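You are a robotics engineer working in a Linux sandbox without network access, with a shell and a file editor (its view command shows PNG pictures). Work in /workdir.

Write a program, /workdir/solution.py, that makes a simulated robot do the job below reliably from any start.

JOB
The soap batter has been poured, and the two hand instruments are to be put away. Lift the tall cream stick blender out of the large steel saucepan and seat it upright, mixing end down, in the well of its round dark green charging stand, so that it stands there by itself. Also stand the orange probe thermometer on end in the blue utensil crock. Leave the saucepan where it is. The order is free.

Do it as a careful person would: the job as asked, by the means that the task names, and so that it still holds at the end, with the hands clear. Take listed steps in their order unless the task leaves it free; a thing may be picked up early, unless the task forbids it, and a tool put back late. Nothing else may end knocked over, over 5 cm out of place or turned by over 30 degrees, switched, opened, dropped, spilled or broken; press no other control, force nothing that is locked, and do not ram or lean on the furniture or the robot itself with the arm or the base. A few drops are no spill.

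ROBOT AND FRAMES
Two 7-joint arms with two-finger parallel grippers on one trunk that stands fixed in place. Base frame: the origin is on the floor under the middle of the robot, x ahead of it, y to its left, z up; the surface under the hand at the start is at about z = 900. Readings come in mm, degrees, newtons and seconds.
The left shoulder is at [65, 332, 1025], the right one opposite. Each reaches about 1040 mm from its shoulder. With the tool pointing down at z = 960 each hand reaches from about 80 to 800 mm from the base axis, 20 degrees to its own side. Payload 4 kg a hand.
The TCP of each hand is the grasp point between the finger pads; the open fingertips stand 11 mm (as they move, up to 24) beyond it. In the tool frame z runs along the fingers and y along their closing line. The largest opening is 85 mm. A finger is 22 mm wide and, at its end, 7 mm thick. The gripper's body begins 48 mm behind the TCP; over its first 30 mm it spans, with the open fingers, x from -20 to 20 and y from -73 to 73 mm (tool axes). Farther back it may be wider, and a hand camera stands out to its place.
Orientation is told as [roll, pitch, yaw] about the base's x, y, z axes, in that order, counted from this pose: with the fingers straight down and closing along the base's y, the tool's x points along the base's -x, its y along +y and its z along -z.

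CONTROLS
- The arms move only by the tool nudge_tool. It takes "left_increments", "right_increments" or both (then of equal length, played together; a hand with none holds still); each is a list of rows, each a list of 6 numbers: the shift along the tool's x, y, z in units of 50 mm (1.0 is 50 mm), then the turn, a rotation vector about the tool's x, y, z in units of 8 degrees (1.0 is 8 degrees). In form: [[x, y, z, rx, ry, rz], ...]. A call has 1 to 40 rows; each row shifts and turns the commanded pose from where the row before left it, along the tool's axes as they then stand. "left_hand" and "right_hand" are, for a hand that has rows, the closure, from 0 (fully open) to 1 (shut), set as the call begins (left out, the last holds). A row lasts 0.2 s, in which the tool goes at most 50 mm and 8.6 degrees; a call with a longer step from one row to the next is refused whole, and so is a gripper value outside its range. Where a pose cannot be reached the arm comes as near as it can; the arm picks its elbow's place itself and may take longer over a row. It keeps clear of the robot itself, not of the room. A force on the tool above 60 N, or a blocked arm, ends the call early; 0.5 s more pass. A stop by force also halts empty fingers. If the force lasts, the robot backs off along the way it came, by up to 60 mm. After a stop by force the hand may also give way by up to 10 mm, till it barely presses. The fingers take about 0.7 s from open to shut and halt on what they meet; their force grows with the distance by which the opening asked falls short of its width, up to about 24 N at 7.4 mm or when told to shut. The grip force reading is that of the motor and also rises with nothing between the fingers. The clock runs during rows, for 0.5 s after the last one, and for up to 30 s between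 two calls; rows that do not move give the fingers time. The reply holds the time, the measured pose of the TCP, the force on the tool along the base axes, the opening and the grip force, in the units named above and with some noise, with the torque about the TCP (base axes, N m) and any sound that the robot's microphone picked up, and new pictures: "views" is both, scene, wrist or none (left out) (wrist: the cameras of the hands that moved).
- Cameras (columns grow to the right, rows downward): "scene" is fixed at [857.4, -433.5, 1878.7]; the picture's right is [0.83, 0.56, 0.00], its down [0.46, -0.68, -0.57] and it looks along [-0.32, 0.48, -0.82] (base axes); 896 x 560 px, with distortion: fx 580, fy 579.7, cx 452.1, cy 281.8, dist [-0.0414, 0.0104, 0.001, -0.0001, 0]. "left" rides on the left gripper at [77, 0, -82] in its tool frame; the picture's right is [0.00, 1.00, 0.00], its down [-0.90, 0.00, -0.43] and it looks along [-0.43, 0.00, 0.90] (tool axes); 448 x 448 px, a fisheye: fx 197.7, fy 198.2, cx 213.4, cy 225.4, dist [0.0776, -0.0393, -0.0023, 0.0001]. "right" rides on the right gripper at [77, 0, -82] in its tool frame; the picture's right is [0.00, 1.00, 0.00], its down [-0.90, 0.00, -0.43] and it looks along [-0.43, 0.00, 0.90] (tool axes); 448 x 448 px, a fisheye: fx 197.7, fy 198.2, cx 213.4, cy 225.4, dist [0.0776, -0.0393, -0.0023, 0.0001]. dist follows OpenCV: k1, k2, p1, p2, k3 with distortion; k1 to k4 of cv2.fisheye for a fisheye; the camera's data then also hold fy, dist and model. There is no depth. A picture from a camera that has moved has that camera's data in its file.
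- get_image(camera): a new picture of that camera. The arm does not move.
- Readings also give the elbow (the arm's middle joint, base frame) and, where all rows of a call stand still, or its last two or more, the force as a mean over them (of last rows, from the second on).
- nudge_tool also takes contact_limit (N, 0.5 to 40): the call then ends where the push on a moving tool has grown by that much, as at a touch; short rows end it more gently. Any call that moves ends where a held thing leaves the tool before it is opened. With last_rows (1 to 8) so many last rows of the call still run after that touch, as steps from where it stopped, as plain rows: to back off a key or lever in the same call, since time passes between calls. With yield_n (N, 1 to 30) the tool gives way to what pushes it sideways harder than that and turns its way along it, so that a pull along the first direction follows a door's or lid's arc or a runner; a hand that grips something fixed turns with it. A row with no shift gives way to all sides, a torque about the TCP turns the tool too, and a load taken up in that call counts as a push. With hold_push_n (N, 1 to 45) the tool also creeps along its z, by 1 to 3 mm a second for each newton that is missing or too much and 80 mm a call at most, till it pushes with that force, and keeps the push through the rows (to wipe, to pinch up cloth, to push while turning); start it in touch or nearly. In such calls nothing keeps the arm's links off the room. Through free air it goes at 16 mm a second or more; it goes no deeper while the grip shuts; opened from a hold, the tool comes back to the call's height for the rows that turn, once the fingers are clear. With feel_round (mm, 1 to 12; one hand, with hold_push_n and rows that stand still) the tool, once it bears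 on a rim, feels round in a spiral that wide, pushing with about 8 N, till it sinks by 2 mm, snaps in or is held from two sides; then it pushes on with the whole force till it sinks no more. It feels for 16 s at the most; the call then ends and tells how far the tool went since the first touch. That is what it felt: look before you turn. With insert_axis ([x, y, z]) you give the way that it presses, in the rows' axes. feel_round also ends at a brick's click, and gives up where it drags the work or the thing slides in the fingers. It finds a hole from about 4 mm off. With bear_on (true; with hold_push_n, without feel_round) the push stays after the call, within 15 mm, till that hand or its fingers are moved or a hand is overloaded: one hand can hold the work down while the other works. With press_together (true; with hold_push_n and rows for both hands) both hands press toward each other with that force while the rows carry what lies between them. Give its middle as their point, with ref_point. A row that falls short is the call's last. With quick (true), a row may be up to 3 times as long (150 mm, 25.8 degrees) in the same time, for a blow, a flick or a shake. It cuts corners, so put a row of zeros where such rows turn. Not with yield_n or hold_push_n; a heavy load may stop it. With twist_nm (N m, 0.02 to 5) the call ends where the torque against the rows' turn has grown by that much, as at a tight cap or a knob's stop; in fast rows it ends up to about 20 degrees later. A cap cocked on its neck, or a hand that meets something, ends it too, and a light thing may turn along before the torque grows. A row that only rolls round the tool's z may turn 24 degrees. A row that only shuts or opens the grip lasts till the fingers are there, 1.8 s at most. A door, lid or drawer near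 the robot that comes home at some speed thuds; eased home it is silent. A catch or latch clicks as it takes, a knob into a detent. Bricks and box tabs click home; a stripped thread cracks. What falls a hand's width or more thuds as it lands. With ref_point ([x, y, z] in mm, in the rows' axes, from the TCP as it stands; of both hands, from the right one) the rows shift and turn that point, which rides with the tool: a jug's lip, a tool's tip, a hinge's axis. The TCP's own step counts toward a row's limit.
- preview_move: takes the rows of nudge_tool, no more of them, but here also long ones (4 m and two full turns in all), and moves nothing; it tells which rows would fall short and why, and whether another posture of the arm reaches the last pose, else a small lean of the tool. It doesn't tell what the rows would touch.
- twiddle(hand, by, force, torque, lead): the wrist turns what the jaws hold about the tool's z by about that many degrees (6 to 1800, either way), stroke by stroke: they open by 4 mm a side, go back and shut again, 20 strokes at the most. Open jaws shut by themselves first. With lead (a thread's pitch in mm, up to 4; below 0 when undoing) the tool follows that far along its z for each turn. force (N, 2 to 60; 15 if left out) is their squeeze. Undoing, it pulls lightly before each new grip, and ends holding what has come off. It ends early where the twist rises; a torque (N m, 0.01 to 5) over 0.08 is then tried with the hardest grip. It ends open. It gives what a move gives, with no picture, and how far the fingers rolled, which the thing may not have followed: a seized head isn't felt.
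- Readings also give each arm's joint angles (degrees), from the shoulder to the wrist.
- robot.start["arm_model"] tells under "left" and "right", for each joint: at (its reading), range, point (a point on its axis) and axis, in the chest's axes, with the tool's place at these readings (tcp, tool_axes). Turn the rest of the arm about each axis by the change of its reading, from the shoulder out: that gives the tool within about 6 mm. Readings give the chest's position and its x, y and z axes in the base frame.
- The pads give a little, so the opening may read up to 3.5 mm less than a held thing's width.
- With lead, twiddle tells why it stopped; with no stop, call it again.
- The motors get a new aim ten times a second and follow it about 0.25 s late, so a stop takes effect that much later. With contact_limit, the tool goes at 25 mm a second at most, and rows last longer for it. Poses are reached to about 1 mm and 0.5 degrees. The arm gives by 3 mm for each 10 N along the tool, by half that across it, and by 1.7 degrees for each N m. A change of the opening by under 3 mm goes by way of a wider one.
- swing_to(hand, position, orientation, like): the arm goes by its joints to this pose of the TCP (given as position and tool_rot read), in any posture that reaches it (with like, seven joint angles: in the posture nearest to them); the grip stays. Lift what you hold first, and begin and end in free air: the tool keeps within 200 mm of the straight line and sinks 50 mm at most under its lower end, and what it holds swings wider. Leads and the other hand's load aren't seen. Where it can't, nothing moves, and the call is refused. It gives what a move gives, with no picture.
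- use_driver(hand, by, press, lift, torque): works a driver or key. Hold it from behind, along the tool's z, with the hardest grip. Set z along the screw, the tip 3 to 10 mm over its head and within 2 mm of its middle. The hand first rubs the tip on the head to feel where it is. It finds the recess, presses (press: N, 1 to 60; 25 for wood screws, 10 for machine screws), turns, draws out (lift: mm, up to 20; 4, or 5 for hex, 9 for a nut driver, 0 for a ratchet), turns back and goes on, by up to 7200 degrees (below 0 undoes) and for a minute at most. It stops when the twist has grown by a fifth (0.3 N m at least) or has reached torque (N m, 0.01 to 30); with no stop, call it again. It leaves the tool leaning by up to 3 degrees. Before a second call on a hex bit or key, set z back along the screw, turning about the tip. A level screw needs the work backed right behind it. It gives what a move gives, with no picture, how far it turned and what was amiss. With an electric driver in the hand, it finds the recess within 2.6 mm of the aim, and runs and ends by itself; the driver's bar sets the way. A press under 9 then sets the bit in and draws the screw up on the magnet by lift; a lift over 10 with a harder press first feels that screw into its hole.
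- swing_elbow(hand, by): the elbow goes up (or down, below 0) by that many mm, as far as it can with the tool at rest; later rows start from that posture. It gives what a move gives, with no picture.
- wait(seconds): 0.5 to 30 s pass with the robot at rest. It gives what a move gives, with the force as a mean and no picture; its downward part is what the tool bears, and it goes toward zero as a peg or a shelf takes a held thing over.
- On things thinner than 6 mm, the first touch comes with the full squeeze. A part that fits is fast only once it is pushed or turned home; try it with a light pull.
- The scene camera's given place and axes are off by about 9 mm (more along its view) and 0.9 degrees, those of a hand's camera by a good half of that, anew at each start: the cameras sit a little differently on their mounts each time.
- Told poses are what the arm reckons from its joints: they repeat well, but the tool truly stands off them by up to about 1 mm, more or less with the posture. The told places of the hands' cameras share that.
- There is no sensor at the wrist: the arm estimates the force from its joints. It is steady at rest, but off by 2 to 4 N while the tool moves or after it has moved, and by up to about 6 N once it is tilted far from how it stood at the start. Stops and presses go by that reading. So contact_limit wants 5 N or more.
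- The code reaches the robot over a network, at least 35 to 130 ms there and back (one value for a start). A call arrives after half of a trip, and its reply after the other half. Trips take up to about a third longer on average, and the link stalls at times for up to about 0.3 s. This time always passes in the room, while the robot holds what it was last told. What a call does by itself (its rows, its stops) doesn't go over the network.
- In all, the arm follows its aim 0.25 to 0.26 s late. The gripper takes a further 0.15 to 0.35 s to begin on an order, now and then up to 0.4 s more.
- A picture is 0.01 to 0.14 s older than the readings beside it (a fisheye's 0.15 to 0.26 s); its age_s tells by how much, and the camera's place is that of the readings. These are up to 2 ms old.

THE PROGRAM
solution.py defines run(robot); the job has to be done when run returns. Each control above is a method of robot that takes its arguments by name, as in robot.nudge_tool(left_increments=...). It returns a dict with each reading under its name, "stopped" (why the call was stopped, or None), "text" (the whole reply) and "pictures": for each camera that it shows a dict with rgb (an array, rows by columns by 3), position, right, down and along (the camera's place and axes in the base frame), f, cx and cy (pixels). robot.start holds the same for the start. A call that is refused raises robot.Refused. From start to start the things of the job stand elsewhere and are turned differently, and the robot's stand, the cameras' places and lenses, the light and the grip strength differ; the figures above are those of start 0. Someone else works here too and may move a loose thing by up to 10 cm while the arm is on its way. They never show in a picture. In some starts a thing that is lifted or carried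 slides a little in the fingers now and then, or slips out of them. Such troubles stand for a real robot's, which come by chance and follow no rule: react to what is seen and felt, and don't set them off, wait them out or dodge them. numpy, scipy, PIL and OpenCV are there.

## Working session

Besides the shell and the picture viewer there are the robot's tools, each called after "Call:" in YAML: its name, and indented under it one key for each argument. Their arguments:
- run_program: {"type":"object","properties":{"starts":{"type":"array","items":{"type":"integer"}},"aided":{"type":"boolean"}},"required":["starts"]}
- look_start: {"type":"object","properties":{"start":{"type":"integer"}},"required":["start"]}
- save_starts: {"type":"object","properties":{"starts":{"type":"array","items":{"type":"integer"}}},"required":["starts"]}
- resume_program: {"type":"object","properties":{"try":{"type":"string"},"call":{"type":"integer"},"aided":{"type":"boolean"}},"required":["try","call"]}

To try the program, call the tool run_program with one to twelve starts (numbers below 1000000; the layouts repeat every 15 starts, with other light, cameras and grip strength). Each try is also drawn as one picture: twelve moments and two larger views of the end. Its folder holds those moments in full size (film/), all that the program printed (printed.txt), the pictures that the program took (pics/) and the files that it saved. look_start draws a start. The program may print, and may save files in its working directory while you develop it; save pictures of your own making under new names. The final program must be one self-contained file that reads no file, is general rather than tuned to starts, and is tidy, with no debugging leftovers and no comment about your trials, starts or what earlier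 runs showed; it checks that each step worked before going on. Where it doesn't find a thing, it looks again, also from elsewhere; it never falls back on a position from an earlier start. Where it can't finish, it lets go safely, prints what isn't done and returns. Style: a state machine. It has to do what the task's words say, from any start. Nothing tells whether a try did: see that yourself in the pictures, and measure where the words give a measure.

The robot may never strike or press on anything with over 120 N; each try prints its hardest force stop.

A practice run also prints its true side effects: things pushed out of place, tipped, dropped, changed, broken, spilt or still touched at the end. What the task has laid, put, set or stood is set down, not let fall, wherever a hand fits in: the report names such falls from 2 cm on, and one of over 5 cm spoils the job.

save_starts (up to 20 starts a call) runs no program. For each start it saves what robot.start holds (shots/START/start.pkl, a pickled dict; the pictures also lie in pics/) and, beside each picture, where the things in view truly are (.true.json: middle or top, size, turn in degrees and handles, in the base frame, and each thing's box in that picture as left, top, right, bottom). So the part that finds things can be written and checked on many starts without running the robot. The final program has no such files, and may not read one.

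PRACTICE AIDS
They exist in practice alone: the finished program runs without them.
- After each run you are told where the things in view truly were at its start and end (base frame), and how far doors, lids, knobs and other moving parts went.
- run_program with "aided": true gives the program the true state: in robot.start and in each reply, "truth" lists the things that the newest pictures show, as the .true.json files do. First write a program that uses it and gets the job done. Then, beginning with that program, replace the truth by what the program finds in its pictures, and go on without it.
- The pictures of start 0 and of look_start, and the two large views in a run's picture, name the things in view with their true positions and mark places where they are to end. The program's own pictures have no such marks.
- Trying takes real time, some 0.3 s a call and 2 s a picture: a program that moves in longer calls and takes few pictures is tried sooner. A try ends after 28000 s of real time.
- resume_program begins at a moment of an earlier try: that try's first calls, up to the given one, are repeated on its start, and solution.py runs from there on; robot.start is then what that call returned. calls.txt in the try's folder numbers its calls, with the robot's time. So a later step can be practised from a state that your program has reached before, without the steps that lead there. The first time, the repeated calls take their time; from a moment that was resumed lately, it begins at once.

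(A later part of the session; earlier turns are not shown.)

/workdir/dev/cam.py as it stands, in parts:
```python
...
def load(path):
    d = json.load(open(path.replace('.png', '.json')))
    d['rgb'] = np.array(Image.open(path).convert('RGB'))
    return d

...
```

Call:
run_program:
  starts: [2010,2011,2012,2013,2014,2015,2016,2017,2018,2019,2020,2021]

```text
start 2010: the program ran to its end; ended at 241 s after 180 calls; force stops 0; side effects: none; picture: runs/019_start2010/film.png
truly, at the start (base frame, mm): cordless stick blender middle [812.0, 372.0, 1085.0], turned -7.0 degrees; blender's charging stand middle [675.0, -57.0, 920.0], turned -90.0 degrees; probe thermometer middle [486.0, -283.0, 909.0], turned -2.0 degrees; utensil crock middle [461.0, 102.0, 980.0], turned 175.0 degrees; saucepan of soap batter middle [743.0, 391.0, 963.0], turned -7.0 degrees
truly, at the end (base frame, mm): cordless stick blender middle [674.0, -58.0, 1092.0], turned -41.0 degrees; blender's charging stand middle [675.0, -57.0, 920.0], turned -90.0 degrees; probe thermometer middle [468.0, 64.0, 1016.0], turned -67.0 degrees; utensil crock middle [461.0, 102.0, 980.0], turned 175.0 degrees; saucepan of soap batter middle [743.0, 391.0, 963.0], turned -7.0 degrees; blender's run key middle [674.0, -58.0, 1272.0], slid to -0.0 (shut 0.0, open 2.0); blender's charging stand cord middle [736.0, -158.0, 938.0]; blender's charging stand plug middle [829.0, -210.0, 921.0], turned -90.0 degrees
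truly, parts that move: blender's run key slides from 0 (shut) to 2 (open) mm: -0 at the start, -0 to -0 on the way, -0 at the end; thermometer's on/off key slides from 0 (shut) to 2 (open) mm: -0 at the start, -0 to -0 on the way, -0 at the end
grip_thermometer: the thermometer is not seen where it lay
lift_thermometer: the thermometer has left the fingers
lift_blender: the blender has slid 76 mm down in the fingers

start 2011: the program ran to its end; ended at 183 s after 121 calls; force stops 0; side effects: none; picture: runs/019_start2011/film.png
truly, at the start (base frame, mm): cordless stick blender middle [800.0, 285.0, 1085.0], turned -51.0 degrees; blender's charging stand middle [775.0, -107.0, 920.0], turned -90.0 degrees; probe thermometer middle [633.0, -284.0, 909.0], turned -40.0 degrees; utensil crock middle [549.0, -7.0, 980.0], turned -127.0 degrees; saucepan of soap batter middle [764.0, 346.0, 963.0], turned -51.0 degrees
truly, at the end (base frame, mm): cordless stick blender middle [775.0, -108.0, 1092.0], turned -79.0 degrees; blender's charging stand middle [775.0, -107.0, 920.0], turned -90.0 degrees; probe thermometer middle [541.0, -44.0, 1016.0], turned -93.0 degrees; utensil crock middle [549.0, -7.0, 980.0], turned -127.0 degrees; saucepan of soap batter middle [764.0, 346.0, 963.0], turned -51.0 degrees; blender's run key middle [775.0, -108.0, 1272.0], slid to -0.0 (shut 0.0, open 2.0); blender's charging stand cord middle [836.0, -208.0, 938.0]; blender's charging stand plug middle [929.0, -260.0, 921.0], turned -90.0 degrees
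truly, parts that move: blender's run key slides from 0 (shut) to 2 (open) mm: -0 at the start, -0 to -0 on the way, -0 at the end; thermometer's on/off key slides from 0 (shut) to 2 (open) mm: -0 at the start, -0 to -0 on the way, -0 at the end
grip_thermometer: the thermometer is not seen where it lay

start 2012: the program ran to its end; ended at 212 s after 154 calls; force stops 0; side effects: none; picture: runs/019_start2012/film.png
truly, at the start (base frame, mm): cordless stick blender middle [728.0, 321.0, 1085.0], turned 21.0 degrees; blender's charging stand middle [675.0, -157.0, 920.0], turned -90.0 degrees; probe thermometer middle [471.0, -434.0, 909.0], turned 108.0 degrees; utensil crock middle [694.0, -7.0, 980.0], turned -172.0 degrees; saucepan of soap batter middle [658.0, 305.0, 963.0], turned 21.0 degrees; thermometer's on/off key middle [444.0, -349.0, 917.0], slid to -0.0 (shut 0.0, open 2.0)
truly, at the end (base frame, mm): cordless stick blender middle [675.0, -157.0, 1092.0], turned -13.0 degrees; blender's charging stand middle [675.0, -157.0, 920.0], turned -90.0 degrees; probe thermometer middle [712.0, 25.0, 1016.0], turned 68.0 degrees; utensil crock middle [694.0, -7.0, 980.0], turned -172.0 degrees; saucepan of soap batter middle [658.0, 305.0, 963.0], turned 21.0 degrees; blender's run key middle [675.0, -157.0, 1272.0], slid to -0.0 (shut 0.0, open 2.0); blender's charging stand cord middle [736.0, -258.0, 938.0]; blender's charging stand plug middle [829.0, -310.0, 921.0], turned -90.0 degrees
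truly, parts that move: thermometer's on/off key slides from 0 (shut) to 2 (open) mm: -0 at the start, -0 to -0 on the way, -0 at the end; blender's run key slides from 0 (shut) to 2 (open) mm: -0 at the start, -0 to -0 on the way, -0 at the end
grip_thermometer: the thermometer is not seen where it lay
lift_thermometer: the thermometer has left the fingers

start 2013: the program ran to its end; ended at 272 s after 209 calls; force stops 0; side effects: none; picture: runs/019_start2013/film.png
truly, at the start (base frame, mm): cordless stick blender middle [693.0, 325.0, 1085.0], turned -74.0 degrees; blender's charging stand middle [675.0, -107.0, 920.0], turned -90.0 degrees; probe thermometer middle [423.0, -175.0, 909.0], turned -65.0 degrees; utensil crock middle [640.0, 39.0, 980.0], turned -73.0 degrees; saucepan of soap batter middle [684.0, 396.0, 963.0], turned -74.0 degrees; thermometer's on/off key middle [461.0, -255.0, 917.0], slid to -0.0 (shut 0.0, open 2.0)
truly, at the end (base frame, mm): cordless stick blender middle [676.0, -109.0, 1092.0], turned -116.0 degrees; blender's charging stand middle [675.0, -107.0, 920.0], turned -90.0 degrees; probe thermometer middle [676.0, 26.0, 1016.0], turned -15.0 degrees; utensil crock middle [640.0, 39.0, 980.0], turned -73.0 degrees; saucepan of soap batter middle [684.0, 396.0, 963.0], turned -74.0 degrees; blender's run key middle [676.0, -109.0, 1272.0], slid to -0.0 (shut 0.0, open 2.0); blender's charging stand cord middle [736.0, -208.0, 938.0]
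truly, parts that move: thermometer's on/off key slides from 0 (shut) to 2 (open) mm: -0 at the start, -0 to -0 on the way, -0 at the end; blender's run key slides from 0 (shut) to 2 (open) mm: -0 at the start, -0 to -0 on the way, -0 at the end
lift_blender: the blender has slid 39 mm down in the fingers
lift_blender: the blender has slid 44 mm down in the fingers
lift_blender: the blender has slid 64 mm down in the fingers

start 2014: the program ran to its end; ended at 177 s after 119 calls; force stops 0; side effects: none; picture: runs/019_start2014/film.png
truly, at the start (base frame, mm): cordless stick blender middle [773.0, 337.0, 1085.0], turned -76.0 degrees; blender's charging stand middle [675.0, -57.0, 920.0], turned -90.0 degrees; probe thermometer middle [470.0, 125.0, 909.0], turned -40.0 degrees; utensil crock middle [743.0, 103.0, 980.0], turned 151.0 degrees; saucepan of soap batter middle [766.0, 408.0, 963.0], turned -76.0 degrees; thermometer's on/off key middle [538.0, 68.0, 917.0], slid to -0.0 (shut 0.0, open 2.0)
truly, at the end (base frame, mm): cordless stick blender middle [678.0, -55.0, 1092.0], turned -114.0 degrees; blender's charging stand middle [675.0, -57.0, 920.0], turned -90.0 degrees; probe thermometer middle [715.0, 77.0, 1016.0], turned -136.0 degrees; utensil crock middle [743.0, 103.0, 980.0], turned 151.0 degrees; saucepan of soap batter middle [766.0, 408.0, 963.0], turned -76.0 degrees; blender's run key middle [678.0, -55.0, 1272.0], slid to -0.0 (shut 0.0, open 2.0); blender's charging stand cord middle [736.0, -158.0, 938.0]; blender's charging stand plug middle [829.0, -210.0, 921.0], turned -90.0 degrees
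truly, parts that move: thermometer's on/off key slides from 0 (shut) to 2 (open) mm: -0 at the start, -0 to -0 on the way, -0 at the end; blender's run key slides from 0 (shut) to 2 (open) mm: -0 at the start, -0 to -0 on the way, -0 at the end
grip_thermometer: the thermometer is not seen where it lay

start 2015: the program ran to its end; ended at 411 s after 297 calls; force stops 0; side effects: stick blender tipped; teaspoon tipped; teaspoon was pushed out of place; picture: runs/019_start2015/film.png
truly, at the start (base frame, mm): cordless stick blender middle [825.0, 265.0, 1085.0], turned -90.0 degrees; blender's charging stand middle [675.0, -107.0, 920.0], turned -90.0 degrees; probe thermometer middle [713.0, -316.0, 909.0], turned -112.0 degrees; utensil crock middle [513.0, 208.0, 980.0], turned -107.0 degrees; saucepan of soap batter middle [835.0, 335.0, 963.0], turned -90.0 degrees
truly, at the end (base frame, mm): cordless stick blender middle [981.0, -18.0, 927.0], turned 101.0 degrees; blender's charging stand middle [675.0, -107.0, 920.0], turned -90.0 degrees; probe thermometer middle [549.0, 208.0, 1015.0], turned 6.0 degrees; utensil crock middle [513.0, 208.0, 980.0], turned -107.0 degrees; saucepan of soap batter middle [835.0, 335.0, 963.0], turned -90.0 degrees; blender's charging stand cord middle [736.0, -208.0, 938.0]
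truly, parts that move: thermometer's on/off key slides from 0 (shut) to 2 (open) mm: -0 at the start, -0 to -0 on the way, -0 at the end; blender's run key slides from 0 (shut) to 2 (open) mm: -0 at the start, -0 to -0 on the way, -0 at the end; blender's mixing disc turns from 0 (shut) to 360 (open) degrees: -2.6 at the start, -2.6 to -2.6 on the way, -2.6 at the end
lift_blender: the blender has slid 47 mm down in the fingers
carry_blender: the left hand did not get to its goal (stopped in row 17 (left hand): the held thing left the tool; the commanded pose is now the measured one)
lift_blender: the blender has left the fingers
grip_blender: the blender is not seen where it stood
grip_blender: the blender is not seen where it stood
grip_blender: the blender is not seen where it stood
grip_blender: the blender is not seen where it stood
grip_blender: the blender is not seen where it stood
Not done: the blender is not seated in its stand

start 2016: the program ran to its end; ended at 158 s after 107 calls; force stops 0; side effects: none; picture: runs/019_start2016/film.png
truly, at the start (base frame, mm): cordless stick blender middle [707.0, 360.0, 1085.0], turned -19.0 degrees; blender's charging stand middle [625.0, -107.0, 920.0], turned -90.0 degrees; probe thermometer middle [483.0, -160.0, 909.0], turned -85.0 degrees; utensil crock middle [633.0, 72.0, 980.0], turned 22.0 degrees; saucepan of soap batter middle [644.0, 393.0, 963.0], turned -19.0 degrees; thermometer's on/off key middle [491.0, -248.0, 917.0], slid to -0.0 (shut 0.0, open 2.0)
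truly, at the end (base frame, mm): cordless stick blender middle [624.0, -106.0, 1092.0], turned -59.0 degrees; blender's charging stand middle [625.0, -107.0, 920.0], turned -90.0 degrees; probe thermometer middle [671.0, 72.0, 1016.0], turned -3.0 degrees; utensil crock middle [633.0, 72.0, 980.0], turned 22.0 degrees; saucepan of soap batter middle [644.0, 393.0, 963.0], turned -19.0 degrees; blender's run key middle [624.0, -106.0, 1272.0], slid to -0.0 (shut 0.0, open 2.0); blender's charging stand cord middle [686.0, -208.0, 938.0]; blender's charging stand plug middle [779.0, -260.0, 921.0], turned -90.0 degrees; whisk middle [900.0, -415.0, 927.0], turned 0.0 degrees
truly, parts that move: thermometer's on/off key slides from 0 (shut) to 2 (open) mm: -0 at the start, -0 to -0 on the way, -0 at the end; blender's run key slides from 0 (shut) to 2 (open) mm: -0 at the start, -0 to -0 on the way, -0 at the end; kitchen scale tare button slides from 0 (shut) to 2 (open) mm: -0 at the start, -0 to -0 on the way, -0 at the end

start 2017: the program ran to its end; ended at 156 s after 106 calls; force stops 0; side effects: none; picture: runs/019_start2017/film.png
truly, at the start (base frame, mm): cordless stick blender middle [825.0, 215.0, 1085.0], turned -90.0 degrees; blender's charging stand middle [675.0, -157.0, 920.0], turned -90.0 degrees; probe thermometer middle [544.0, -264.0, 909.0], turned 93.0 degrees; utensil crock middle [506.0, 101.0, 980.0], turned 166.0 degrees; saucepan of soap batter middle [835.0, 285.0, 963.0], turned -90.0 degrees; thermometer's on/off key middle [539.0, -175.0, 917.0], slid to -0.0 (shut 0.0, open 2.0)
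truly, at the end (base frame, mm): cordless stick blender middle [676.0, -159.0, 1092.0], turned -120.0 degrees; blender's charging stand middle [675.0, -157.0, 920.0], turned -90.0 degrees; probe thermometer middle [500.0, 138.0, 1016.0], turned 111.0 degrees; utensil crock middle [506.0, 101.0, 980.0], turned 166.0 degrees; saucepan of soap batter middle [835.0, 285.0, 963.0], turned -90.0 degrees; blender's run key middle [676.0, -159.0, 1272.0], slid to -0.0 (shut 0.0, open 2.0); blender's charging stand cord middle [736.0, -258.0, 938.0]; blender's charging stand plug middle [829.0, -310.0, 921.0], turned -90.0 degrees
truly, parts that move: thermometer's on/off key slides from 0 (shut) to 2 (open) mm: -0 at the start, -0 to -0 on the way, -0 at the end; blender's run key slides from 0 (shut) to 2 (open) mm: -0 at the start, -0 to -0 on the way, -0 at the end

start 2018: the program ran to its end; ended at 158 s after 107 calls; force stops 0; side effects: none; picture: runs/019_start2018/film.png
truly, at the start (base frame, mm): cordless stick blender middle [848.0, 286.0, 1085.0], turned 17.0 degrees; blender's charging stand middle [725.0, -157.0, 920.0], turned -90.0 degrees; probe thermometer middle [463.0, -299.0, 909.0], turned 81.0 degrees; utensil crock middle [552.0, -79.0, 980.0], turned 19.0 degrees; saucepan of soap batter middle [777.0, 275.0, 963.0], turned 17.0 degrees; thermometer's on/off key middle [477.0, -211.0, 917.0], slid to -0.0 (shut 0.0, open 2.0)
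truly, at the end (base frame, mm): cordless stick blender middle [725.0, -159.0, 1092.0], turned -15.0 degrees; blender's charging stand middle [725.0, -157.0, 920.0], turned -90.0 degrees; probe thermometer middle [595.0, -89.0, 1016.0], turned -96.0 degrees; utensil crock middle [601.0, -50.0, 980.0], turned 19.0 degrees; saucepan of soap batter middle [777.0, 276.0, 963.0], turned 17.0 degrees; blender's run key middle [725.0, -159.0, 1272.0], slid to -0.0 (shut 0.0, open 2.0); blender's charging stand cord middle [786.0, -258.0, 938.0]
truly, parts that move: thermometer's on/off key slides from 0 (shut) to 2 (open) mm: -0 at the start, -0 to -0 on the way, -0 at the end; blender's run key slides from 0 (shut) to 2 (open) mm: -0 at the start, -0 to -0 on the way, -0 at the end

start 2019: the program ran to its end; ended at 263 s after 186 calls; force stops 0; side effects: none; picture: runs/019_start2019/film.png
truly, at the start (base frame, mm): cordless stick blender middle [798.0, 253.0, 1085.0], turned -90.0 degrees; blender's charging stand middle [725.0, -107.0, 920.0], turned -90.0 degrees; probe thermometer middle [679.0, -360.0, 909.0], turned 160.0 degrees; utensil crock middle [515.0, 279.0, 980.0], turned -1.0 degrees; saucepan of soap batter middle [809.0, 324.0, 963.0], turned -90.0 degrees
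truly, at the end (base frame, mm): cordless stick blender middle [726.0, -108.0, 1092.0], turned -115.0 degrees; blender's charging stand middle [725.0, -107.0, 920.0], turned -90.0 degrees; probe thermometer middle [496.0, 245.0, 1016.0], turned -116.0 degrees; utensil crock middle [515.0, 279.0, 980.0], turned -1.0 degrees; saucepan of soap batter middle [809.0, 324.0, 963.0], turned -90.0 degrees; blender's run key middle [726.0, -108.0, 1272.0], slid to -0.0 (shut 0.0, open 2.0); blender's charging stand cord middle [786.0, -208.0, 938.0]; blender's charging stand plug middle [879.0, -260.0, 921.0], turned -90.0 degrees
truly, parts that move: blender's run key slides from 0 (shut) to 2 (open) mm: -0 at the start, -0 to -0 on the way, -0 at the end; thermometer's on/off key slides from 0 (shut) to 2 (open) mm: -0 at the start, -0 to -0 on the way, -0 at the end
grip_thermometer: the thermometer is not seen where it lay
lift_thermometer: the thermometer has left the fingers
lift_blender: the blender has left the fingers

start 2020: the program ran to its end; ended at 152 s after 106 calls; force stops 0; side effects: none; picture: runs/019_start2020/film.png
truly, at the start (base frame, mm): cordless stick blender middle [762.0, 359.0, 1085.0], turned -30.0 degrees; blender's charging stand middle [675.0, -57.0, 920.0], turned -90.0 degrees; probe thermometer middle [476.0, -72.0, 909.0], turned 136.0 degrees; utensil crock middle [574.0, 109.0, 980.0], turned 20.0 degrees; saucepan of soap batter middle [706.0, 404.0, 963.0], turned -30.0 degrees; thermometer's on/off key middle [412.0, -10.0, 917.0], slid to -0.0 (shut 0.0, open 2.0)
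truly, at the end (base frame, mm): cordless stick blender middle [674.0, -57.0, 1092.0], turned -60.0 degrees; blender's charging stand middle [675.0, -57.0, 920.0], turned -90.0 degrees; probe thermometer middle [604.0, 133.0, 1016.0], turned 39.0 degrees; utensil crock middle [574.0, 109.0, 980.0], turned 20.0 degrees; saucepan of soap batter middle [706.0, 404.0, 963.0], turned -30.0 degrees; blender's run key middle [674.0, -57.0, 1272.0], slid to -0.0 (shut 0.0, open 2.0); blender's charging stand cord middle [736.0, -158.0, 938.0]; blender's charging stand plug middle [829.0, -210.0, 921.0], turned -90.0 degrees
truly, parts that move: thermometer's on/off key slides from 0 (shut) to 2 (open) mm: -0 at the start, -0 to -0 on the way, -0 at the end; blender's run key slides from 0 (shut) to 2 (open) mm: -0 at the start, -0 to -0 on the way, -0 at the end

start 2021: the program ran to its end; ended at 170 s after 109 calls; force stops 0; side effects: none; picture: runs/019_start2021/film.png
truly, at the start (base frame, mm): cordless stick blender middle [753.0, 386.0, 1085.0], turned 3.0 degrees; blender's charging stand middle [675.0, -107.0, 920.0], turned -90.0 degrees; probe thermometer middle [493.0, -219.0, 909.0], turned -129.0 degrees; utensil crock middle [753.0, 41.0, 980.0], turned -92.0 degrees; saucepan of soap batter middle [682.0, 393.0, 963.0], turned 3.0 degrees; thermometer's on/off key middle [437.0, -287.0, 917.0], slid to -0.0 (shut 0.0, open 2.0)
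truly, at the end (base frame, mm): cordless stick blender middle [674.0, -110.0, 1092.0], turned -40.0 degrees; blender's charging stand middle [675.0, -107.0, 920.0], turned -90.0 degrees; probe thermometer middle [724.0, 16.0, 1016.0], turned -143.0 degrees; utensil crock middle [753.0, 41.0, 980.0], turned -92.0 degrees; saucepan of soap batter middle [682.0, 393.0, 963.0], turned 3.0 degrees; blender's run key middle [674.0, -110.0, 1272.0], slid to -0.0 (shut 0.0, open 2.0); blender's charging stand cord middle [736.0, -208.0, 938.0]; blender's charging stand plug middle [829.0, -260.0, 921.0], turned -90.0 degrees
truly, parts that move: thermometer's on/off key slides from 0 (shut) to 2 (open) mm: -0 at the start, -0 to -0 on the way, -0 at the end; blender's run key slides from 0 (shut) to 2 (open) mm: -0 at the start, -0 to -0 on the way, -0 at the end; kitchen scale tare button slides from 0 (shut) to 2 (open) mm: -0 at the start, -0 to -0 on the way, -0 at the end
```

View /workdir/runs/019_start2015/film.png

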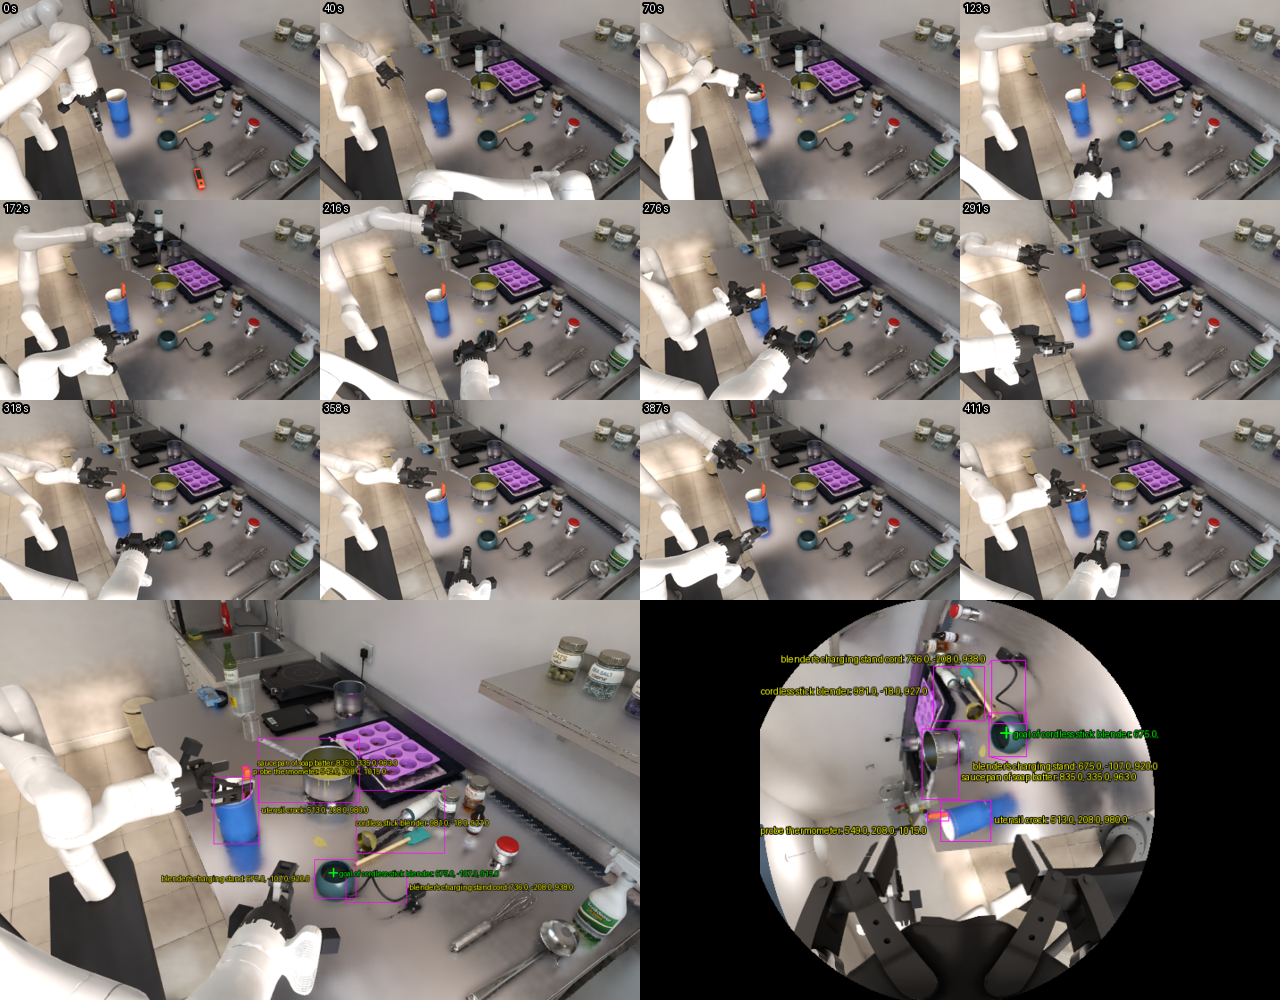

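```bash
cd /workdir; cmp solution.py dev/final_v1.py && echo same; ls runs/019_start2015; ls runs/019_start2015/film; cut -c1-170 runs/019_start2015/calls.txt | grep -v get_image | sed -n 45,125p
```

```text
same
calls.txt
film
film.png
pics
printed.txt
solution.py
00_0s.png
01_40s.png
02_70s.png
03_123s.png
04_172s.png
05_216s.png
06_276s.png
07_291s.png
08_318s.png
09_358s.png
10_387s.png
11_411s.png
81 119.6 s wait
82 122.8 s nudge_tool
83 123.9 s wait
87 127.2 s nudge_tool
88 134.9 s nudge_tool
89 137.1 s nudge_tool
90 140.3 s nudge_tool
91 141.4 s wait
95 144.4 s swing_to
96 148.9 s swing_to
97 152.8 s swing_to
98 154.0 s wait
102 157.4 s nudge_tool
103 158.5 s wait
107 161.6 s nudge_tool
108 162.8 s wait
112 166.1 s nudge_tool
113 167.2 s wait
114 170.5 s nudge_tool
115 171.6 s wait
119 177.6 s nudge_tool
120 178.8 s wait
121 179.9 s wait
125 183.7 s nudge_tool
126 186.3 s swing_to
127 189.7 s swing_to
128 190.8 s wait
132 194.4 s nudge_tool
133 195.5 s wait
137 198.6 s nudge_tool
138 199.7 s wait
142 203.1 s nudge_tool
143 204.2 s wait
144 207.5 s nudge_tool
145 208.6 s wait
146 209.7 s wait
147 212.1 s nudge_tool
148 214.6 s nudge_tool
149 215.7 s wait
153 220.1 s swing_to
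154 222.6 s swing_to
155 223.7 s wait
159 225.9 s wait
160 227.0 s wait
164 233.2 s swing_to
165 234.3 s wait
169 240.1 s swing_to
170 241.2 s wait
174 247.8 s swing_to
175 252.3 s swing_to
176 253.5 s wait
180 258.0 s swing_to
181 260.8 s swing_to
182 261.9 s wait
186 265.8 s swing_to
187 268.4 s swing_to
188 271.0 s swing_to
189 274.8 s swing_to
190 275.9 s wait
194 278.1 s wait
195 279.3 s wait
199 284.9 s swing_to
200 286.1 s wait
204 290.2 s swing_to
205 291.3 s wait
209 295.7 s swing_to
210 296.8 s wait
214 301.5 s swing_to
215 302.6 s wait
219 307.5 s swing_to
220 310.5 s swing_to
221 313.7 s swing_to
222 314.8 s wait
226 316.9 s wait
227 318.1 s wait
231 323.5 s swing_to
232 324.6 s wait
236 329.1 s swing_to
237 330.2 s wait
241 334.6 s swing_to
242 337.4 s swing_to
```

```bash
cd /workdir; ls runs/019_start2015/pics | grep scene.png | tr '\n' ' '; echo; cat dev/mont.py; cat dev/p6_debug.py; cat dev/brief.sh; sed -n 1,5p runs/019_start2015/calls.txt
```

```text
000_scene.png 002_scene.png 013_scene.png 019_scene.png 024_scene.png 032_scene.png 041_scene.png 047_scene.png 053_scene.png 063_scene.png 080_scene.png 085_scene.png 090_scene.png 098_scene.png 107_scene.png 115_scene.png 120_scene.png 125_scene.png 133_scene.png 139_scene.png 147_scene.png 152_scene.png 157_scene.png 169_scene.png 175_scene.png 180_scene.png 185_scene.png 190_scene.png 196_scene.png 202_scene.png 211_scene.png 216_scene.png 221_scene.png 226_scene.png 231_scene.png 236_scene.png 243_scene.png 248_scene.png 253_scene.png 258_scene.png 264_scene.png 270_scene.png 276_scene.png 281_scene.png 286_scene.png 291_scene.png 297_scene.png 302_scene.png 310_scene.png 315_scene.png 
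import sys, glob
from PIL import Image, ImageDraw
out, cols, size = sys.argv[1], int(sys.argv[2]), int(sys.argv[3])
fs = sys.argv[4:]
rows = (len(fs) + cols - 1) // cols
I0 = Image.open(fs[0]); h = int(size * I0.height / I0.width)
im = Image.new('RGB', (cols * size, rows * h))
for i, f in enumerate(fs):
    I = Image.open(f).convert('RGB'); s = min(size / I.width, h / I.height)
    I = I.resize((int(I.width * s), int(I.height * s)), Image.LANCZOS)
    ImageDraw.Draw(I).text((2, 2), f[-38:], fill=(255, 255, 0))
    im.paste(I, ((i % cols) * size, (i // cols) * h))
im.save(out)


np.set_printoptions(precision=1, suppress=True, linewidth=200)
import pickle
LOG, EVENTS, REPLIES = [], [], {}
KEYS = {'cordless stick blender': 'blender', "blender's charging stand": 'stand', 'probe thermometer': 'thermometer', 'utensil crock': 'crock'}
def NOTE(*a): open('trace.txt', 'a').write(' '.join(map(str, a)) + '\n')
def WRAP(cls, name, before=None, after=None):
    inner = getattr(cls, name)
    def outer(self, *a, **k):
        if before: before(self, *a, **k)
        r = inner(self, *a, **k)
        if after: after(self, r, *a, **k)
        return r
    outer.__name__ = name; setattr(cls, name, outer)
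def CHI(w, thing, s):
    miss, _, spread = w.compare(thing, s); return miss @ np.linalg.solve(spread, miss)
WRAP(World, 'fuse', lambda w, t, s: EVENTS.append('%s:%s %.2f/%.0f' % (t[:2], s.camera[0], s.quality, CHI(w, t, s))))
WRAP(World, 'restart', lambda w, t, s: EVENTS.append('R!%s%d' % (t[:2], [x is s.shape for x in SHAPES[t]].index(True))))
def SEEN(job, shown):
    replies = dict(REPLIES)
    w = job.world; T = {KEYS.get(t['name']): t for r in replies.values() for t in r.get('truth', [])}; o = []
    for n in SHAPES:
        if n not in w.poses: continue
        p = w.pose(n); c = p.at(dict(stand=[0, 0, 20], crock=[0, 0, 80], blender=[0, 0, 180.5], thermometer=[59, 0, 0])[n])
        o.append('%s%s%s' % (n[:2], 'E' if n in T else '', np.round(c - (T[n]['centre'] if n in T else 0)).astype(int)))
    NOTE('      look %.0f' % job.body.now['time'], *o, '|', *EVENTS); EVENTS.clear()
    LOG.append(dict(now={k: v for k, v in job.body.now.items() if k not in ('pictures', 'truth', 'text')}, pics={c: {k: v for k, v in r['pictures'][c].items() if k != 'rgb'} for c, r in replies.items()}, truth=T,
                    poses={k: (v.p, v.R) for k, v in w.poses.items()}, holders=dict(w.holders), cov=w.covariance.copy(), shapes={t: [x is s for x in SHAPES[t]].index(True) for t, s in w.shapes.items()}))
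    pickle.dump(LOG, open('log.pkl', 'wb'))
WRAP(Job, 'look', after=SEEN)
WRAP(Body, 'touch_down', after=lambda b, r, hand, goal, *a: NOTE('      touch', r, b.pose(hand).p - goal.p))
for NAME in [n for n in vars(Job) if n.endswith(('_thermometer', '_blender')) or n in ('take_stock', 'look_around', 'recover', 'put_back', 'release')]:
    WRAP(Job, NAME, lambda job, n=NAME: NOTE('%.0f %s' % (job.body.now['time'], n), job.plan.hand if job.plan else '', job.plan.style if job.plan and job.task == 'thermometer' else ''))
class SPY:
    def __init__(s, robot): s.robot = robot
    def __getattr__(s, name): return getattr(s.robot, name)
    def get_image(s, camera): REPLIES[camera] = s.robot.get_image(camera=camera); return REPLIES[camera]
    def swing_to(s, **k):
        try: return s.robot.swing_to(**k)
        except s.robot.Refused as e: NOTE('      REFUSED', np.array(k['like']), str(e)[:80]); raise
def run(robot): Job(SPY(robot)).run()
for d in "$@"; do echo "== $d"; awk '/^[0-9]/{printf "%s %s; ", $1, $2; next} /REFUSED/{printf "[REFUSED] "; next} /touch/{printf "[%s] ", substr($0,7); next} {n=split($0,a," "); for(i=1;i<=n;i++) if (a[i] ~ /^R!/ && $2>3) printf "(%s) ", a[i]} END{print ""}' /workdir/runs/$d/trace.txt | sed 's/_thermometer/_th/g; s/_blender/_bl/g'; done
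1 1.1 s wait
2 1.2 s get_image
3 1.4 s get_image
4 1.5 s get_image
5 9.3 s swing_to
```

```bash
cd /workdir/runs/019_start2015/pics; python3 - <<'EOF'
from PIL import Image, ImageDraw
ns=[85,90,98,107,115,120,125,133,139,147,152,157,169,175,180,185]
W,H=330,330
im=Image.new('RGB',(4*W,4*H))
for i,n in enumerate(ns):
    I=Image.open('%03d_scene.png'%n).convert('RGB').crop((290,0,690,400)).resize((W,H),Image.LANCZOS)
    ImageDraw.Draw(I).text((2,2),str(n),fill=(255,255,0))
    im.paste(I,((i%4)*W,(i//4)*H))
im.save('/tmp/m2015.png')
EOF
ls | head -20
```

```text
000_left.json
000_left.png
000_right.json
000_right.png
000_scene.json
000_scene.png
002_scene.json
002_scene.png
003_left.json
003_left.png
004_right.json
004_right.png
013_scene.json
013_scene.png
014_left.json
014_left.png
015_right.json
015_right.png
019_scene.json
019_scene.png
```

View /tmp/m2015.png

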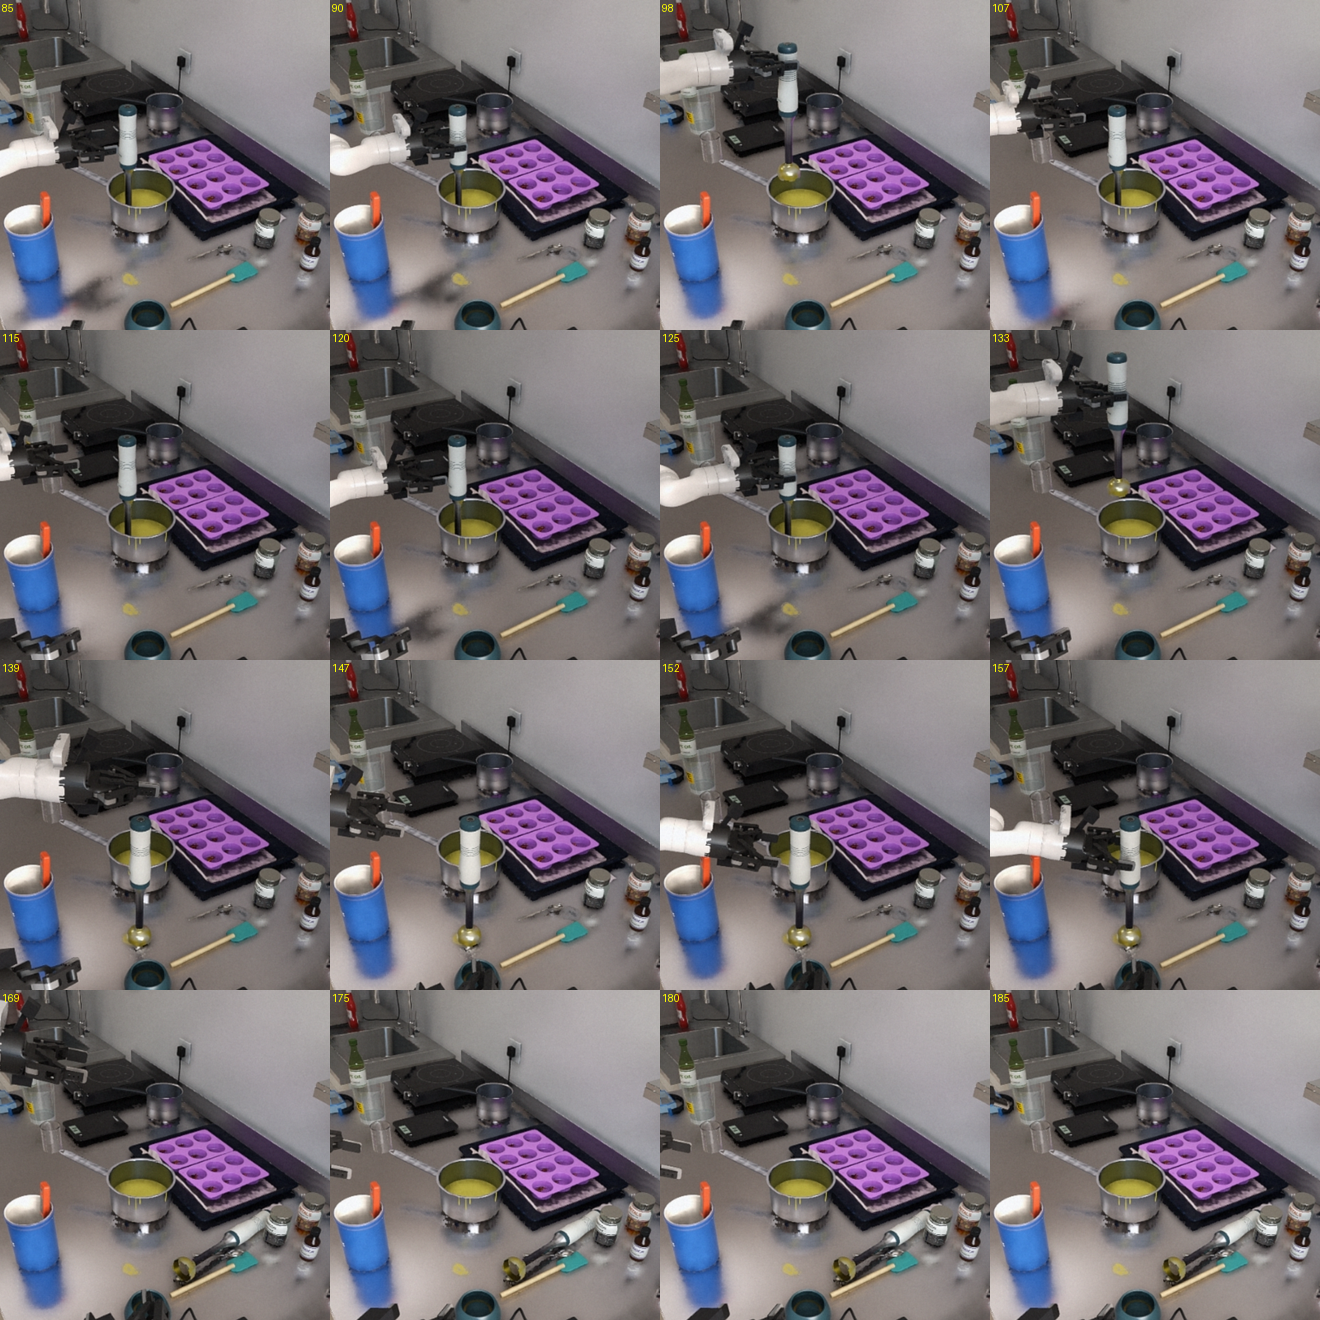

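```bash
cd /workdir/dev; cat > /tmp/q.py <<'EOF'
import glob, pickle, numpy as np, os
np.set_printoptions(precision=1, suppress=True, linewidth=220)
for d in sorted(glob.glob('/workdir/runs/01[3-8]_start*')):
    f=d+'/log.pkl'
    if not os.path.exists(f): continue
    L=pickle.load(open(f,'rb'))
    out=[]; prev=None
    for e in L:
        h=e['holders'].get('blender')
        if h and 'blender' in e['truth']:
            n=e['now']; t=e['truth']['blender']
            grip=n[h+'_position'][2]-(t['centre'][2]-180.5)
            s='%.0f'%(grip-272)
            if not prev: s='| %s F%.1f op%.1f w%.1f: '%(h[0],n[h+'_gripper_force'],n[h+'_opening'],n[h+'_contact_force'][2])+s
            out.append(s)
        prev=h
    tr=open(d+'/printed.txt').read()
    print(os.path.basename(d), *out, 'LEFT' if 'blender has left' in tr or 'carry_blender' in tr else '', 'thLEFT' if 'thermometer has left' in tr else '')
EOF
python3 - < /tmp/q.py
```

```text
013_start10 | l F41.2 op48.3 w-11.5: -1 2 2 2 2  
013_start11 | l F33.1 op43.5 w0.9: 4 5 5 5  
013_start13 | l F30.8 op43.1 w-8.4: 56 | l F30.7 op48.1 w-7.9: 1 7 7 7  
013_start14 | l F22.1 op48.5 w-3.9: 2 3 2 2  
013_start2 | l F40.7 op47.9 w-8.5: 2 16 15 15 LEFT 
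013_start7 | l F40.5 op48.0 w-5.7: -0 5 4 4  
013_start8 | l F43.6 op48.8 w-5.8: 2 7 7 7  thLEFT
013_start9 | l F42.3 op48.4 w-6.2: 1 | l F41.9 op48.4 w-8.8: 0 -0 1 -0 LEFT thLEFT
014_start101 | l F43.7 op48.3 w-1.6: -0 6 6 5  
014_start102 | l F39.7 op43.7 w-4.8: 4 4 4 3  
014_start103 | l F28.0 op48.5 w-6.4: 1 2 2 1 1  
014_start104 | l F43.7 op48.4 w-9.7: -1 -0 -1 -1  
014_start105 | l F30.0 op48.1 w-6.6: 1 1 1 1  
014_start106 | l F24.5 op48.0 w-9.7: 2 8 8 8 8  
014_start107 | l F38.9 op48.5 w-6.2: 2 2 3 2  
014_start108 | l F40.3 op43.5 w-8.6: 5 6 5 5  
014_start109 | l F38.6 op48.0 w-3.7: 1 1 1 1 LEFT 
014_start110  
014_start111 | l F23.9 op43.6 w-5.8: 4 4 4 4  
014_start112 | l F31.4 op48.0 w-6.7: 2 1 2 1  
017_start110 | l F30.7 op43.2 w-6.7: 94 | l F30.0 op43.2 w-7.3: 4 15 16 15  
017_start113 | l F27.8 op43.6 w-2.3: 58 | l F28.4 op43.6 w-3.2: 48 | l F28.1 op48.4 w-2.0: 2 2 8 8  
017_start114 | l F24.6 op43.3 w0.2: 8 7 8 7  
017_start115 | l F29.8 op48.0 w-5.1: 1 6 6 11  
017_start116 | l F28.8 op48.4 w-7.2: 0 0 0 1 LEFT thLEFT
017_start117 | l F29.3 op48.3 w-6.9: 1 1 0 1  
017_start118 | l F40.9 op48.4 w-7.1: 1 1 1 1  
017_start119 | l F22.9 op48.3 w-6.2: 2 2 2 2 1  
017_start120 | l F26.7 op48.0 w-5.0: 1 1 1 1  
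017_start121 | l F25.3 op48.3 w-7.9: -1 -1 -1 -1  
017_start122 | l F38.7 op48.4 w-11.2: 2 14 13 13  
017_start123 | l F45.0 op48.8 w-5.3: 0 -0 -0 -1 -1  
018_start124 | l F35.6 op48.3 w-7.8: 0 1 1 -0  
018_start125 | l F30.6 op48.4 w-5.1: 1 1 1 1 1  
018_start126 | l F32.8 op43.7 w-8.4: 7 20 26 25  
018_start127 | l F31.9 op48.0 w-5.5: 0 3 6 6  
018_start128 | l F20.4 op48.3 w-6.6: 1 0 0 0  
018_start129 | l F31.5 op48.5 w-6.5: 0 1 1 0  
018_start130 | l F34.8 op43.2 w-6.1: 96 | l F35.3 op48.4 w-4.2: 1 0 7 6  
018_start131 | l F39.4 op43.7 w-10.4: 3 2 3 2  
018_start132 | l F42.7 op48.4 w-6.5: 1 1 1 0  thLEFT
018_start133 | l F35.1 op48.4 w-7.7: 2 2 1 1  
018_start134 | l F22.9 op48.4 w-4.6: 1 1 2 1  
018_start135 | l F35.5 op48.1 w-6.6: 1 1 1 1 0  
```

```bash
cd /workdir/runs/019_start2015/pics; python3 ../../../dev/mont.py /tmp/m2.png 4 330 091_left.png 099_left.png 126_left.png 134_left.png 140_left.png 153_left.png 158_left.png 170_left.png; cat 158_left.json | head -c 900
```

```text
{"position": [671.3, 61.0, 1268.1], "right": [-0.4139, -0.9103, 0.0005], "down": [-0.5768, 0.2618, -0.7738], "along": [0.7043, -0.3206, -0.6335], "f": 197.7, "cx": 213.4, "cy": 225.4, "fy": 198.2, "dist": [0.0776, -0.0393, -0.0023, 0.0001], "model": "fisheye", "age_s": 0.218}
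```

View /tmp/m2.png

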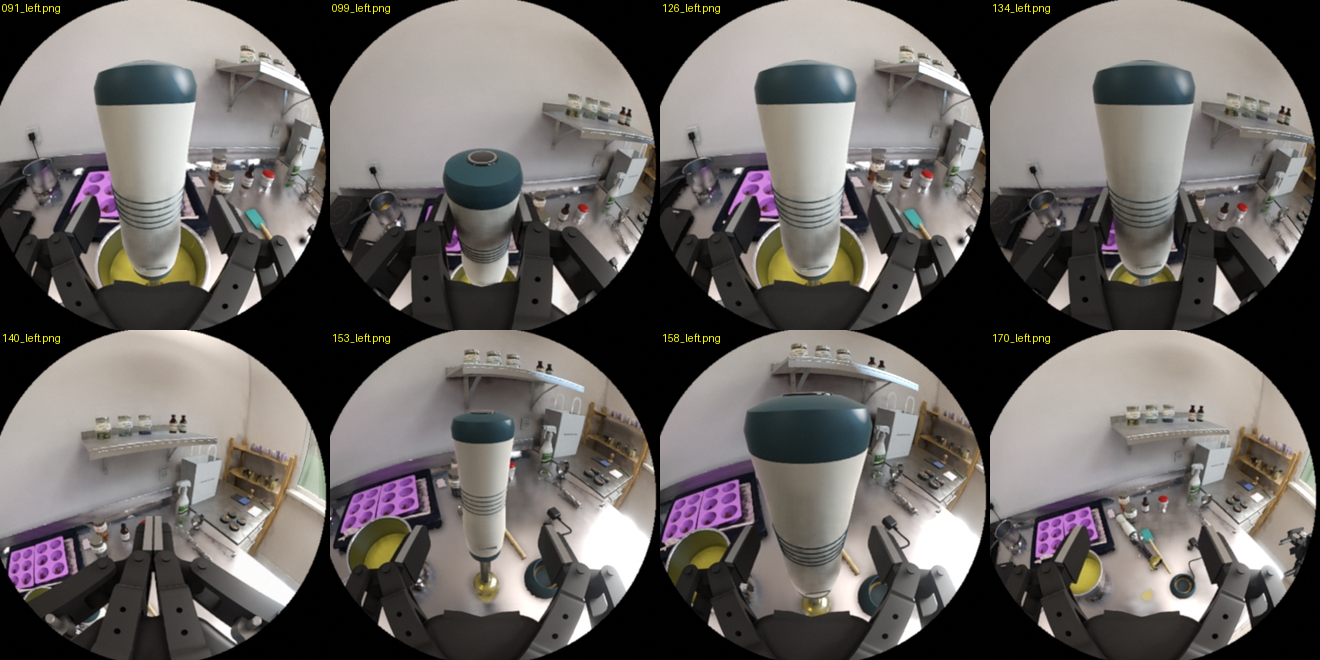

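```bash
cd /workdir/dev; cat > /tmp/q.py <<'EOF'
import glob, pickle, numpy as np, os
np.set_printoptions(precision=1, suppress=True, linewidth=220)
for d in sorted(glob.glob('/workdir/runs/01[3-8]_start*')):
    f=d+'/log.pkl'
    if not os.path.exists(f): continue
    L=pickle.load(open(f,'rb'))
    out=[]; prev=None; last=None; show=False
    for e in L:
        h=e['holders'].get('blender')
        if h and 'blender' in e['truth']:
            n=e['now']; t=e['truth']['blender']
            grip=n[h+'_position'][2]-(t['centre'][2]-180.5)
            if not prev:
                g0=last['now'][h+'_position'][2]-(last['truth']['blender']['centre'][2]-180.5)
                out.append('| pre %.1f pitch %.0f:'%(g0, last['now'][h+'_tool_rot'][1]))
            out.append('%.0f(%.0f)'%(grip,n[h+'_opening']))
            show|= grip>274.5
        prev=h; last=e
    tr=open(d+'/printed.txt').read()
    left='blender has left' in tr or 'carry_blender' in tr
    if show or left: print(os.path.basename(d), *out, [l[:40] for l in tr.splitlines() if 'blender' in l])
EOF
python3 - < /tmp/q.py; ls /workdir/runs | cut -d_ -f1 | uniq -c | tr '\n' ' '
```

```text
013_start11 | pre 272.3 pitch 86: 276(44) 277(43) 277(43) 277(43) []
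013_start13 | pre 272.5 pitch 76: 328(43) | pre 274.2 pitch 76: 273(48) 279(43) 279(43) 279(43) []
013_start14 | pre 274.3 pitch 76: 274(48) 275(48) 274(48) 274(48) []
013_start2 | pre 274.0 pitch 76: 274(48) 288(43) 287(43) 287(43) ['lift_blender: the blender has left the f']
013_start7 | pre 272.0 pitch 86: 272(48) 277(43) 276(43) 276(43) []
013_start8 | pre 274.0 pitch 76: 274(49) 279(43) 279(43) 279(43) []
013_start9 | pre 274.0 pitch 76: 273(48) | pre 271.7 pitch 86: 272(48) 272(48) 273(48) 272(48) ['carry_blender: the left hand did not get']
014_start101 | pre 272.3 pitch 86: 272(48) 278(44) 278(44) 277(44) []
014_start102 | pre 274.5 pitch 86: 276(44) 276(44) 276(44) 275(44) []
014_start106 | pre 274.2 pitch 76: 274(48) 280(43) 280(43) 280(43) 280(43) []
014_start107 | pre 274.2 pitch 76: 274(48) 274(48) 275(48) 274(48) []
014_start108 | pre 274.8 pitch 76: 277(44) 278(44) 277(44) 277(44) []
014_start109 | pre 272.2 pitch 86: 273(48) 273(48) 273(48) 273(48) ['lift_blender: the blender has left the f']
014_start111 | pre 277.0 pitch 76: 276(44) 276(44) 276(44) 276(44) []
017_start110 | pre 273.1 pitch 86: 366(43) | pre 272.8 pitch 86: 276(43) 287(43) 288(43) 287(43) []
017_start113 | pre 275.4 pitch 76: 330(44) | pre 273.5 pitch 76: 320(44) | pre 274.1 pitch 76: 274(48) 274(48) 280(44) 280(44) []
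017_start114 | pre 273.5 pitch 76: 280(43) 279(43) 280(43) 279(43) []
017_start115 | pre 272.7 pitch 76: 273(48) 278(43) 278(43) 283(43) []
017_start116 | pre 273.2 pitch 86: 272(48) 272(48) 272(48) 273(48) ['lift_blender: the blender has left the f']
017_start122 | pre 274.4 pitch 76: 274(48) 286(43) 285(43) 285(43) []
018_start126 | pre 274.0 pitch 76: 279(44) 292(43) 298(43) 297(43) []
018_start127 | pre 273.1 pitch 86: 272(48) 275(43) 278(43) 278(43) []
018_start130 | pre 272.3 pitch 76: 368(43) | pre 273.1 pitch 76: 273(48) 272(48) 279(43) 278(43) []
018_start131 | pre 273.7 pitch 86: 275(44) 274(44) 275(44) 274(44) []
      1 002       1 003       2 005       6 006       2 007       3 008       1 009       1 010       1 011       6 012       8 013      12 014       1 015       1 016      12 017      12 018      12 019 
```

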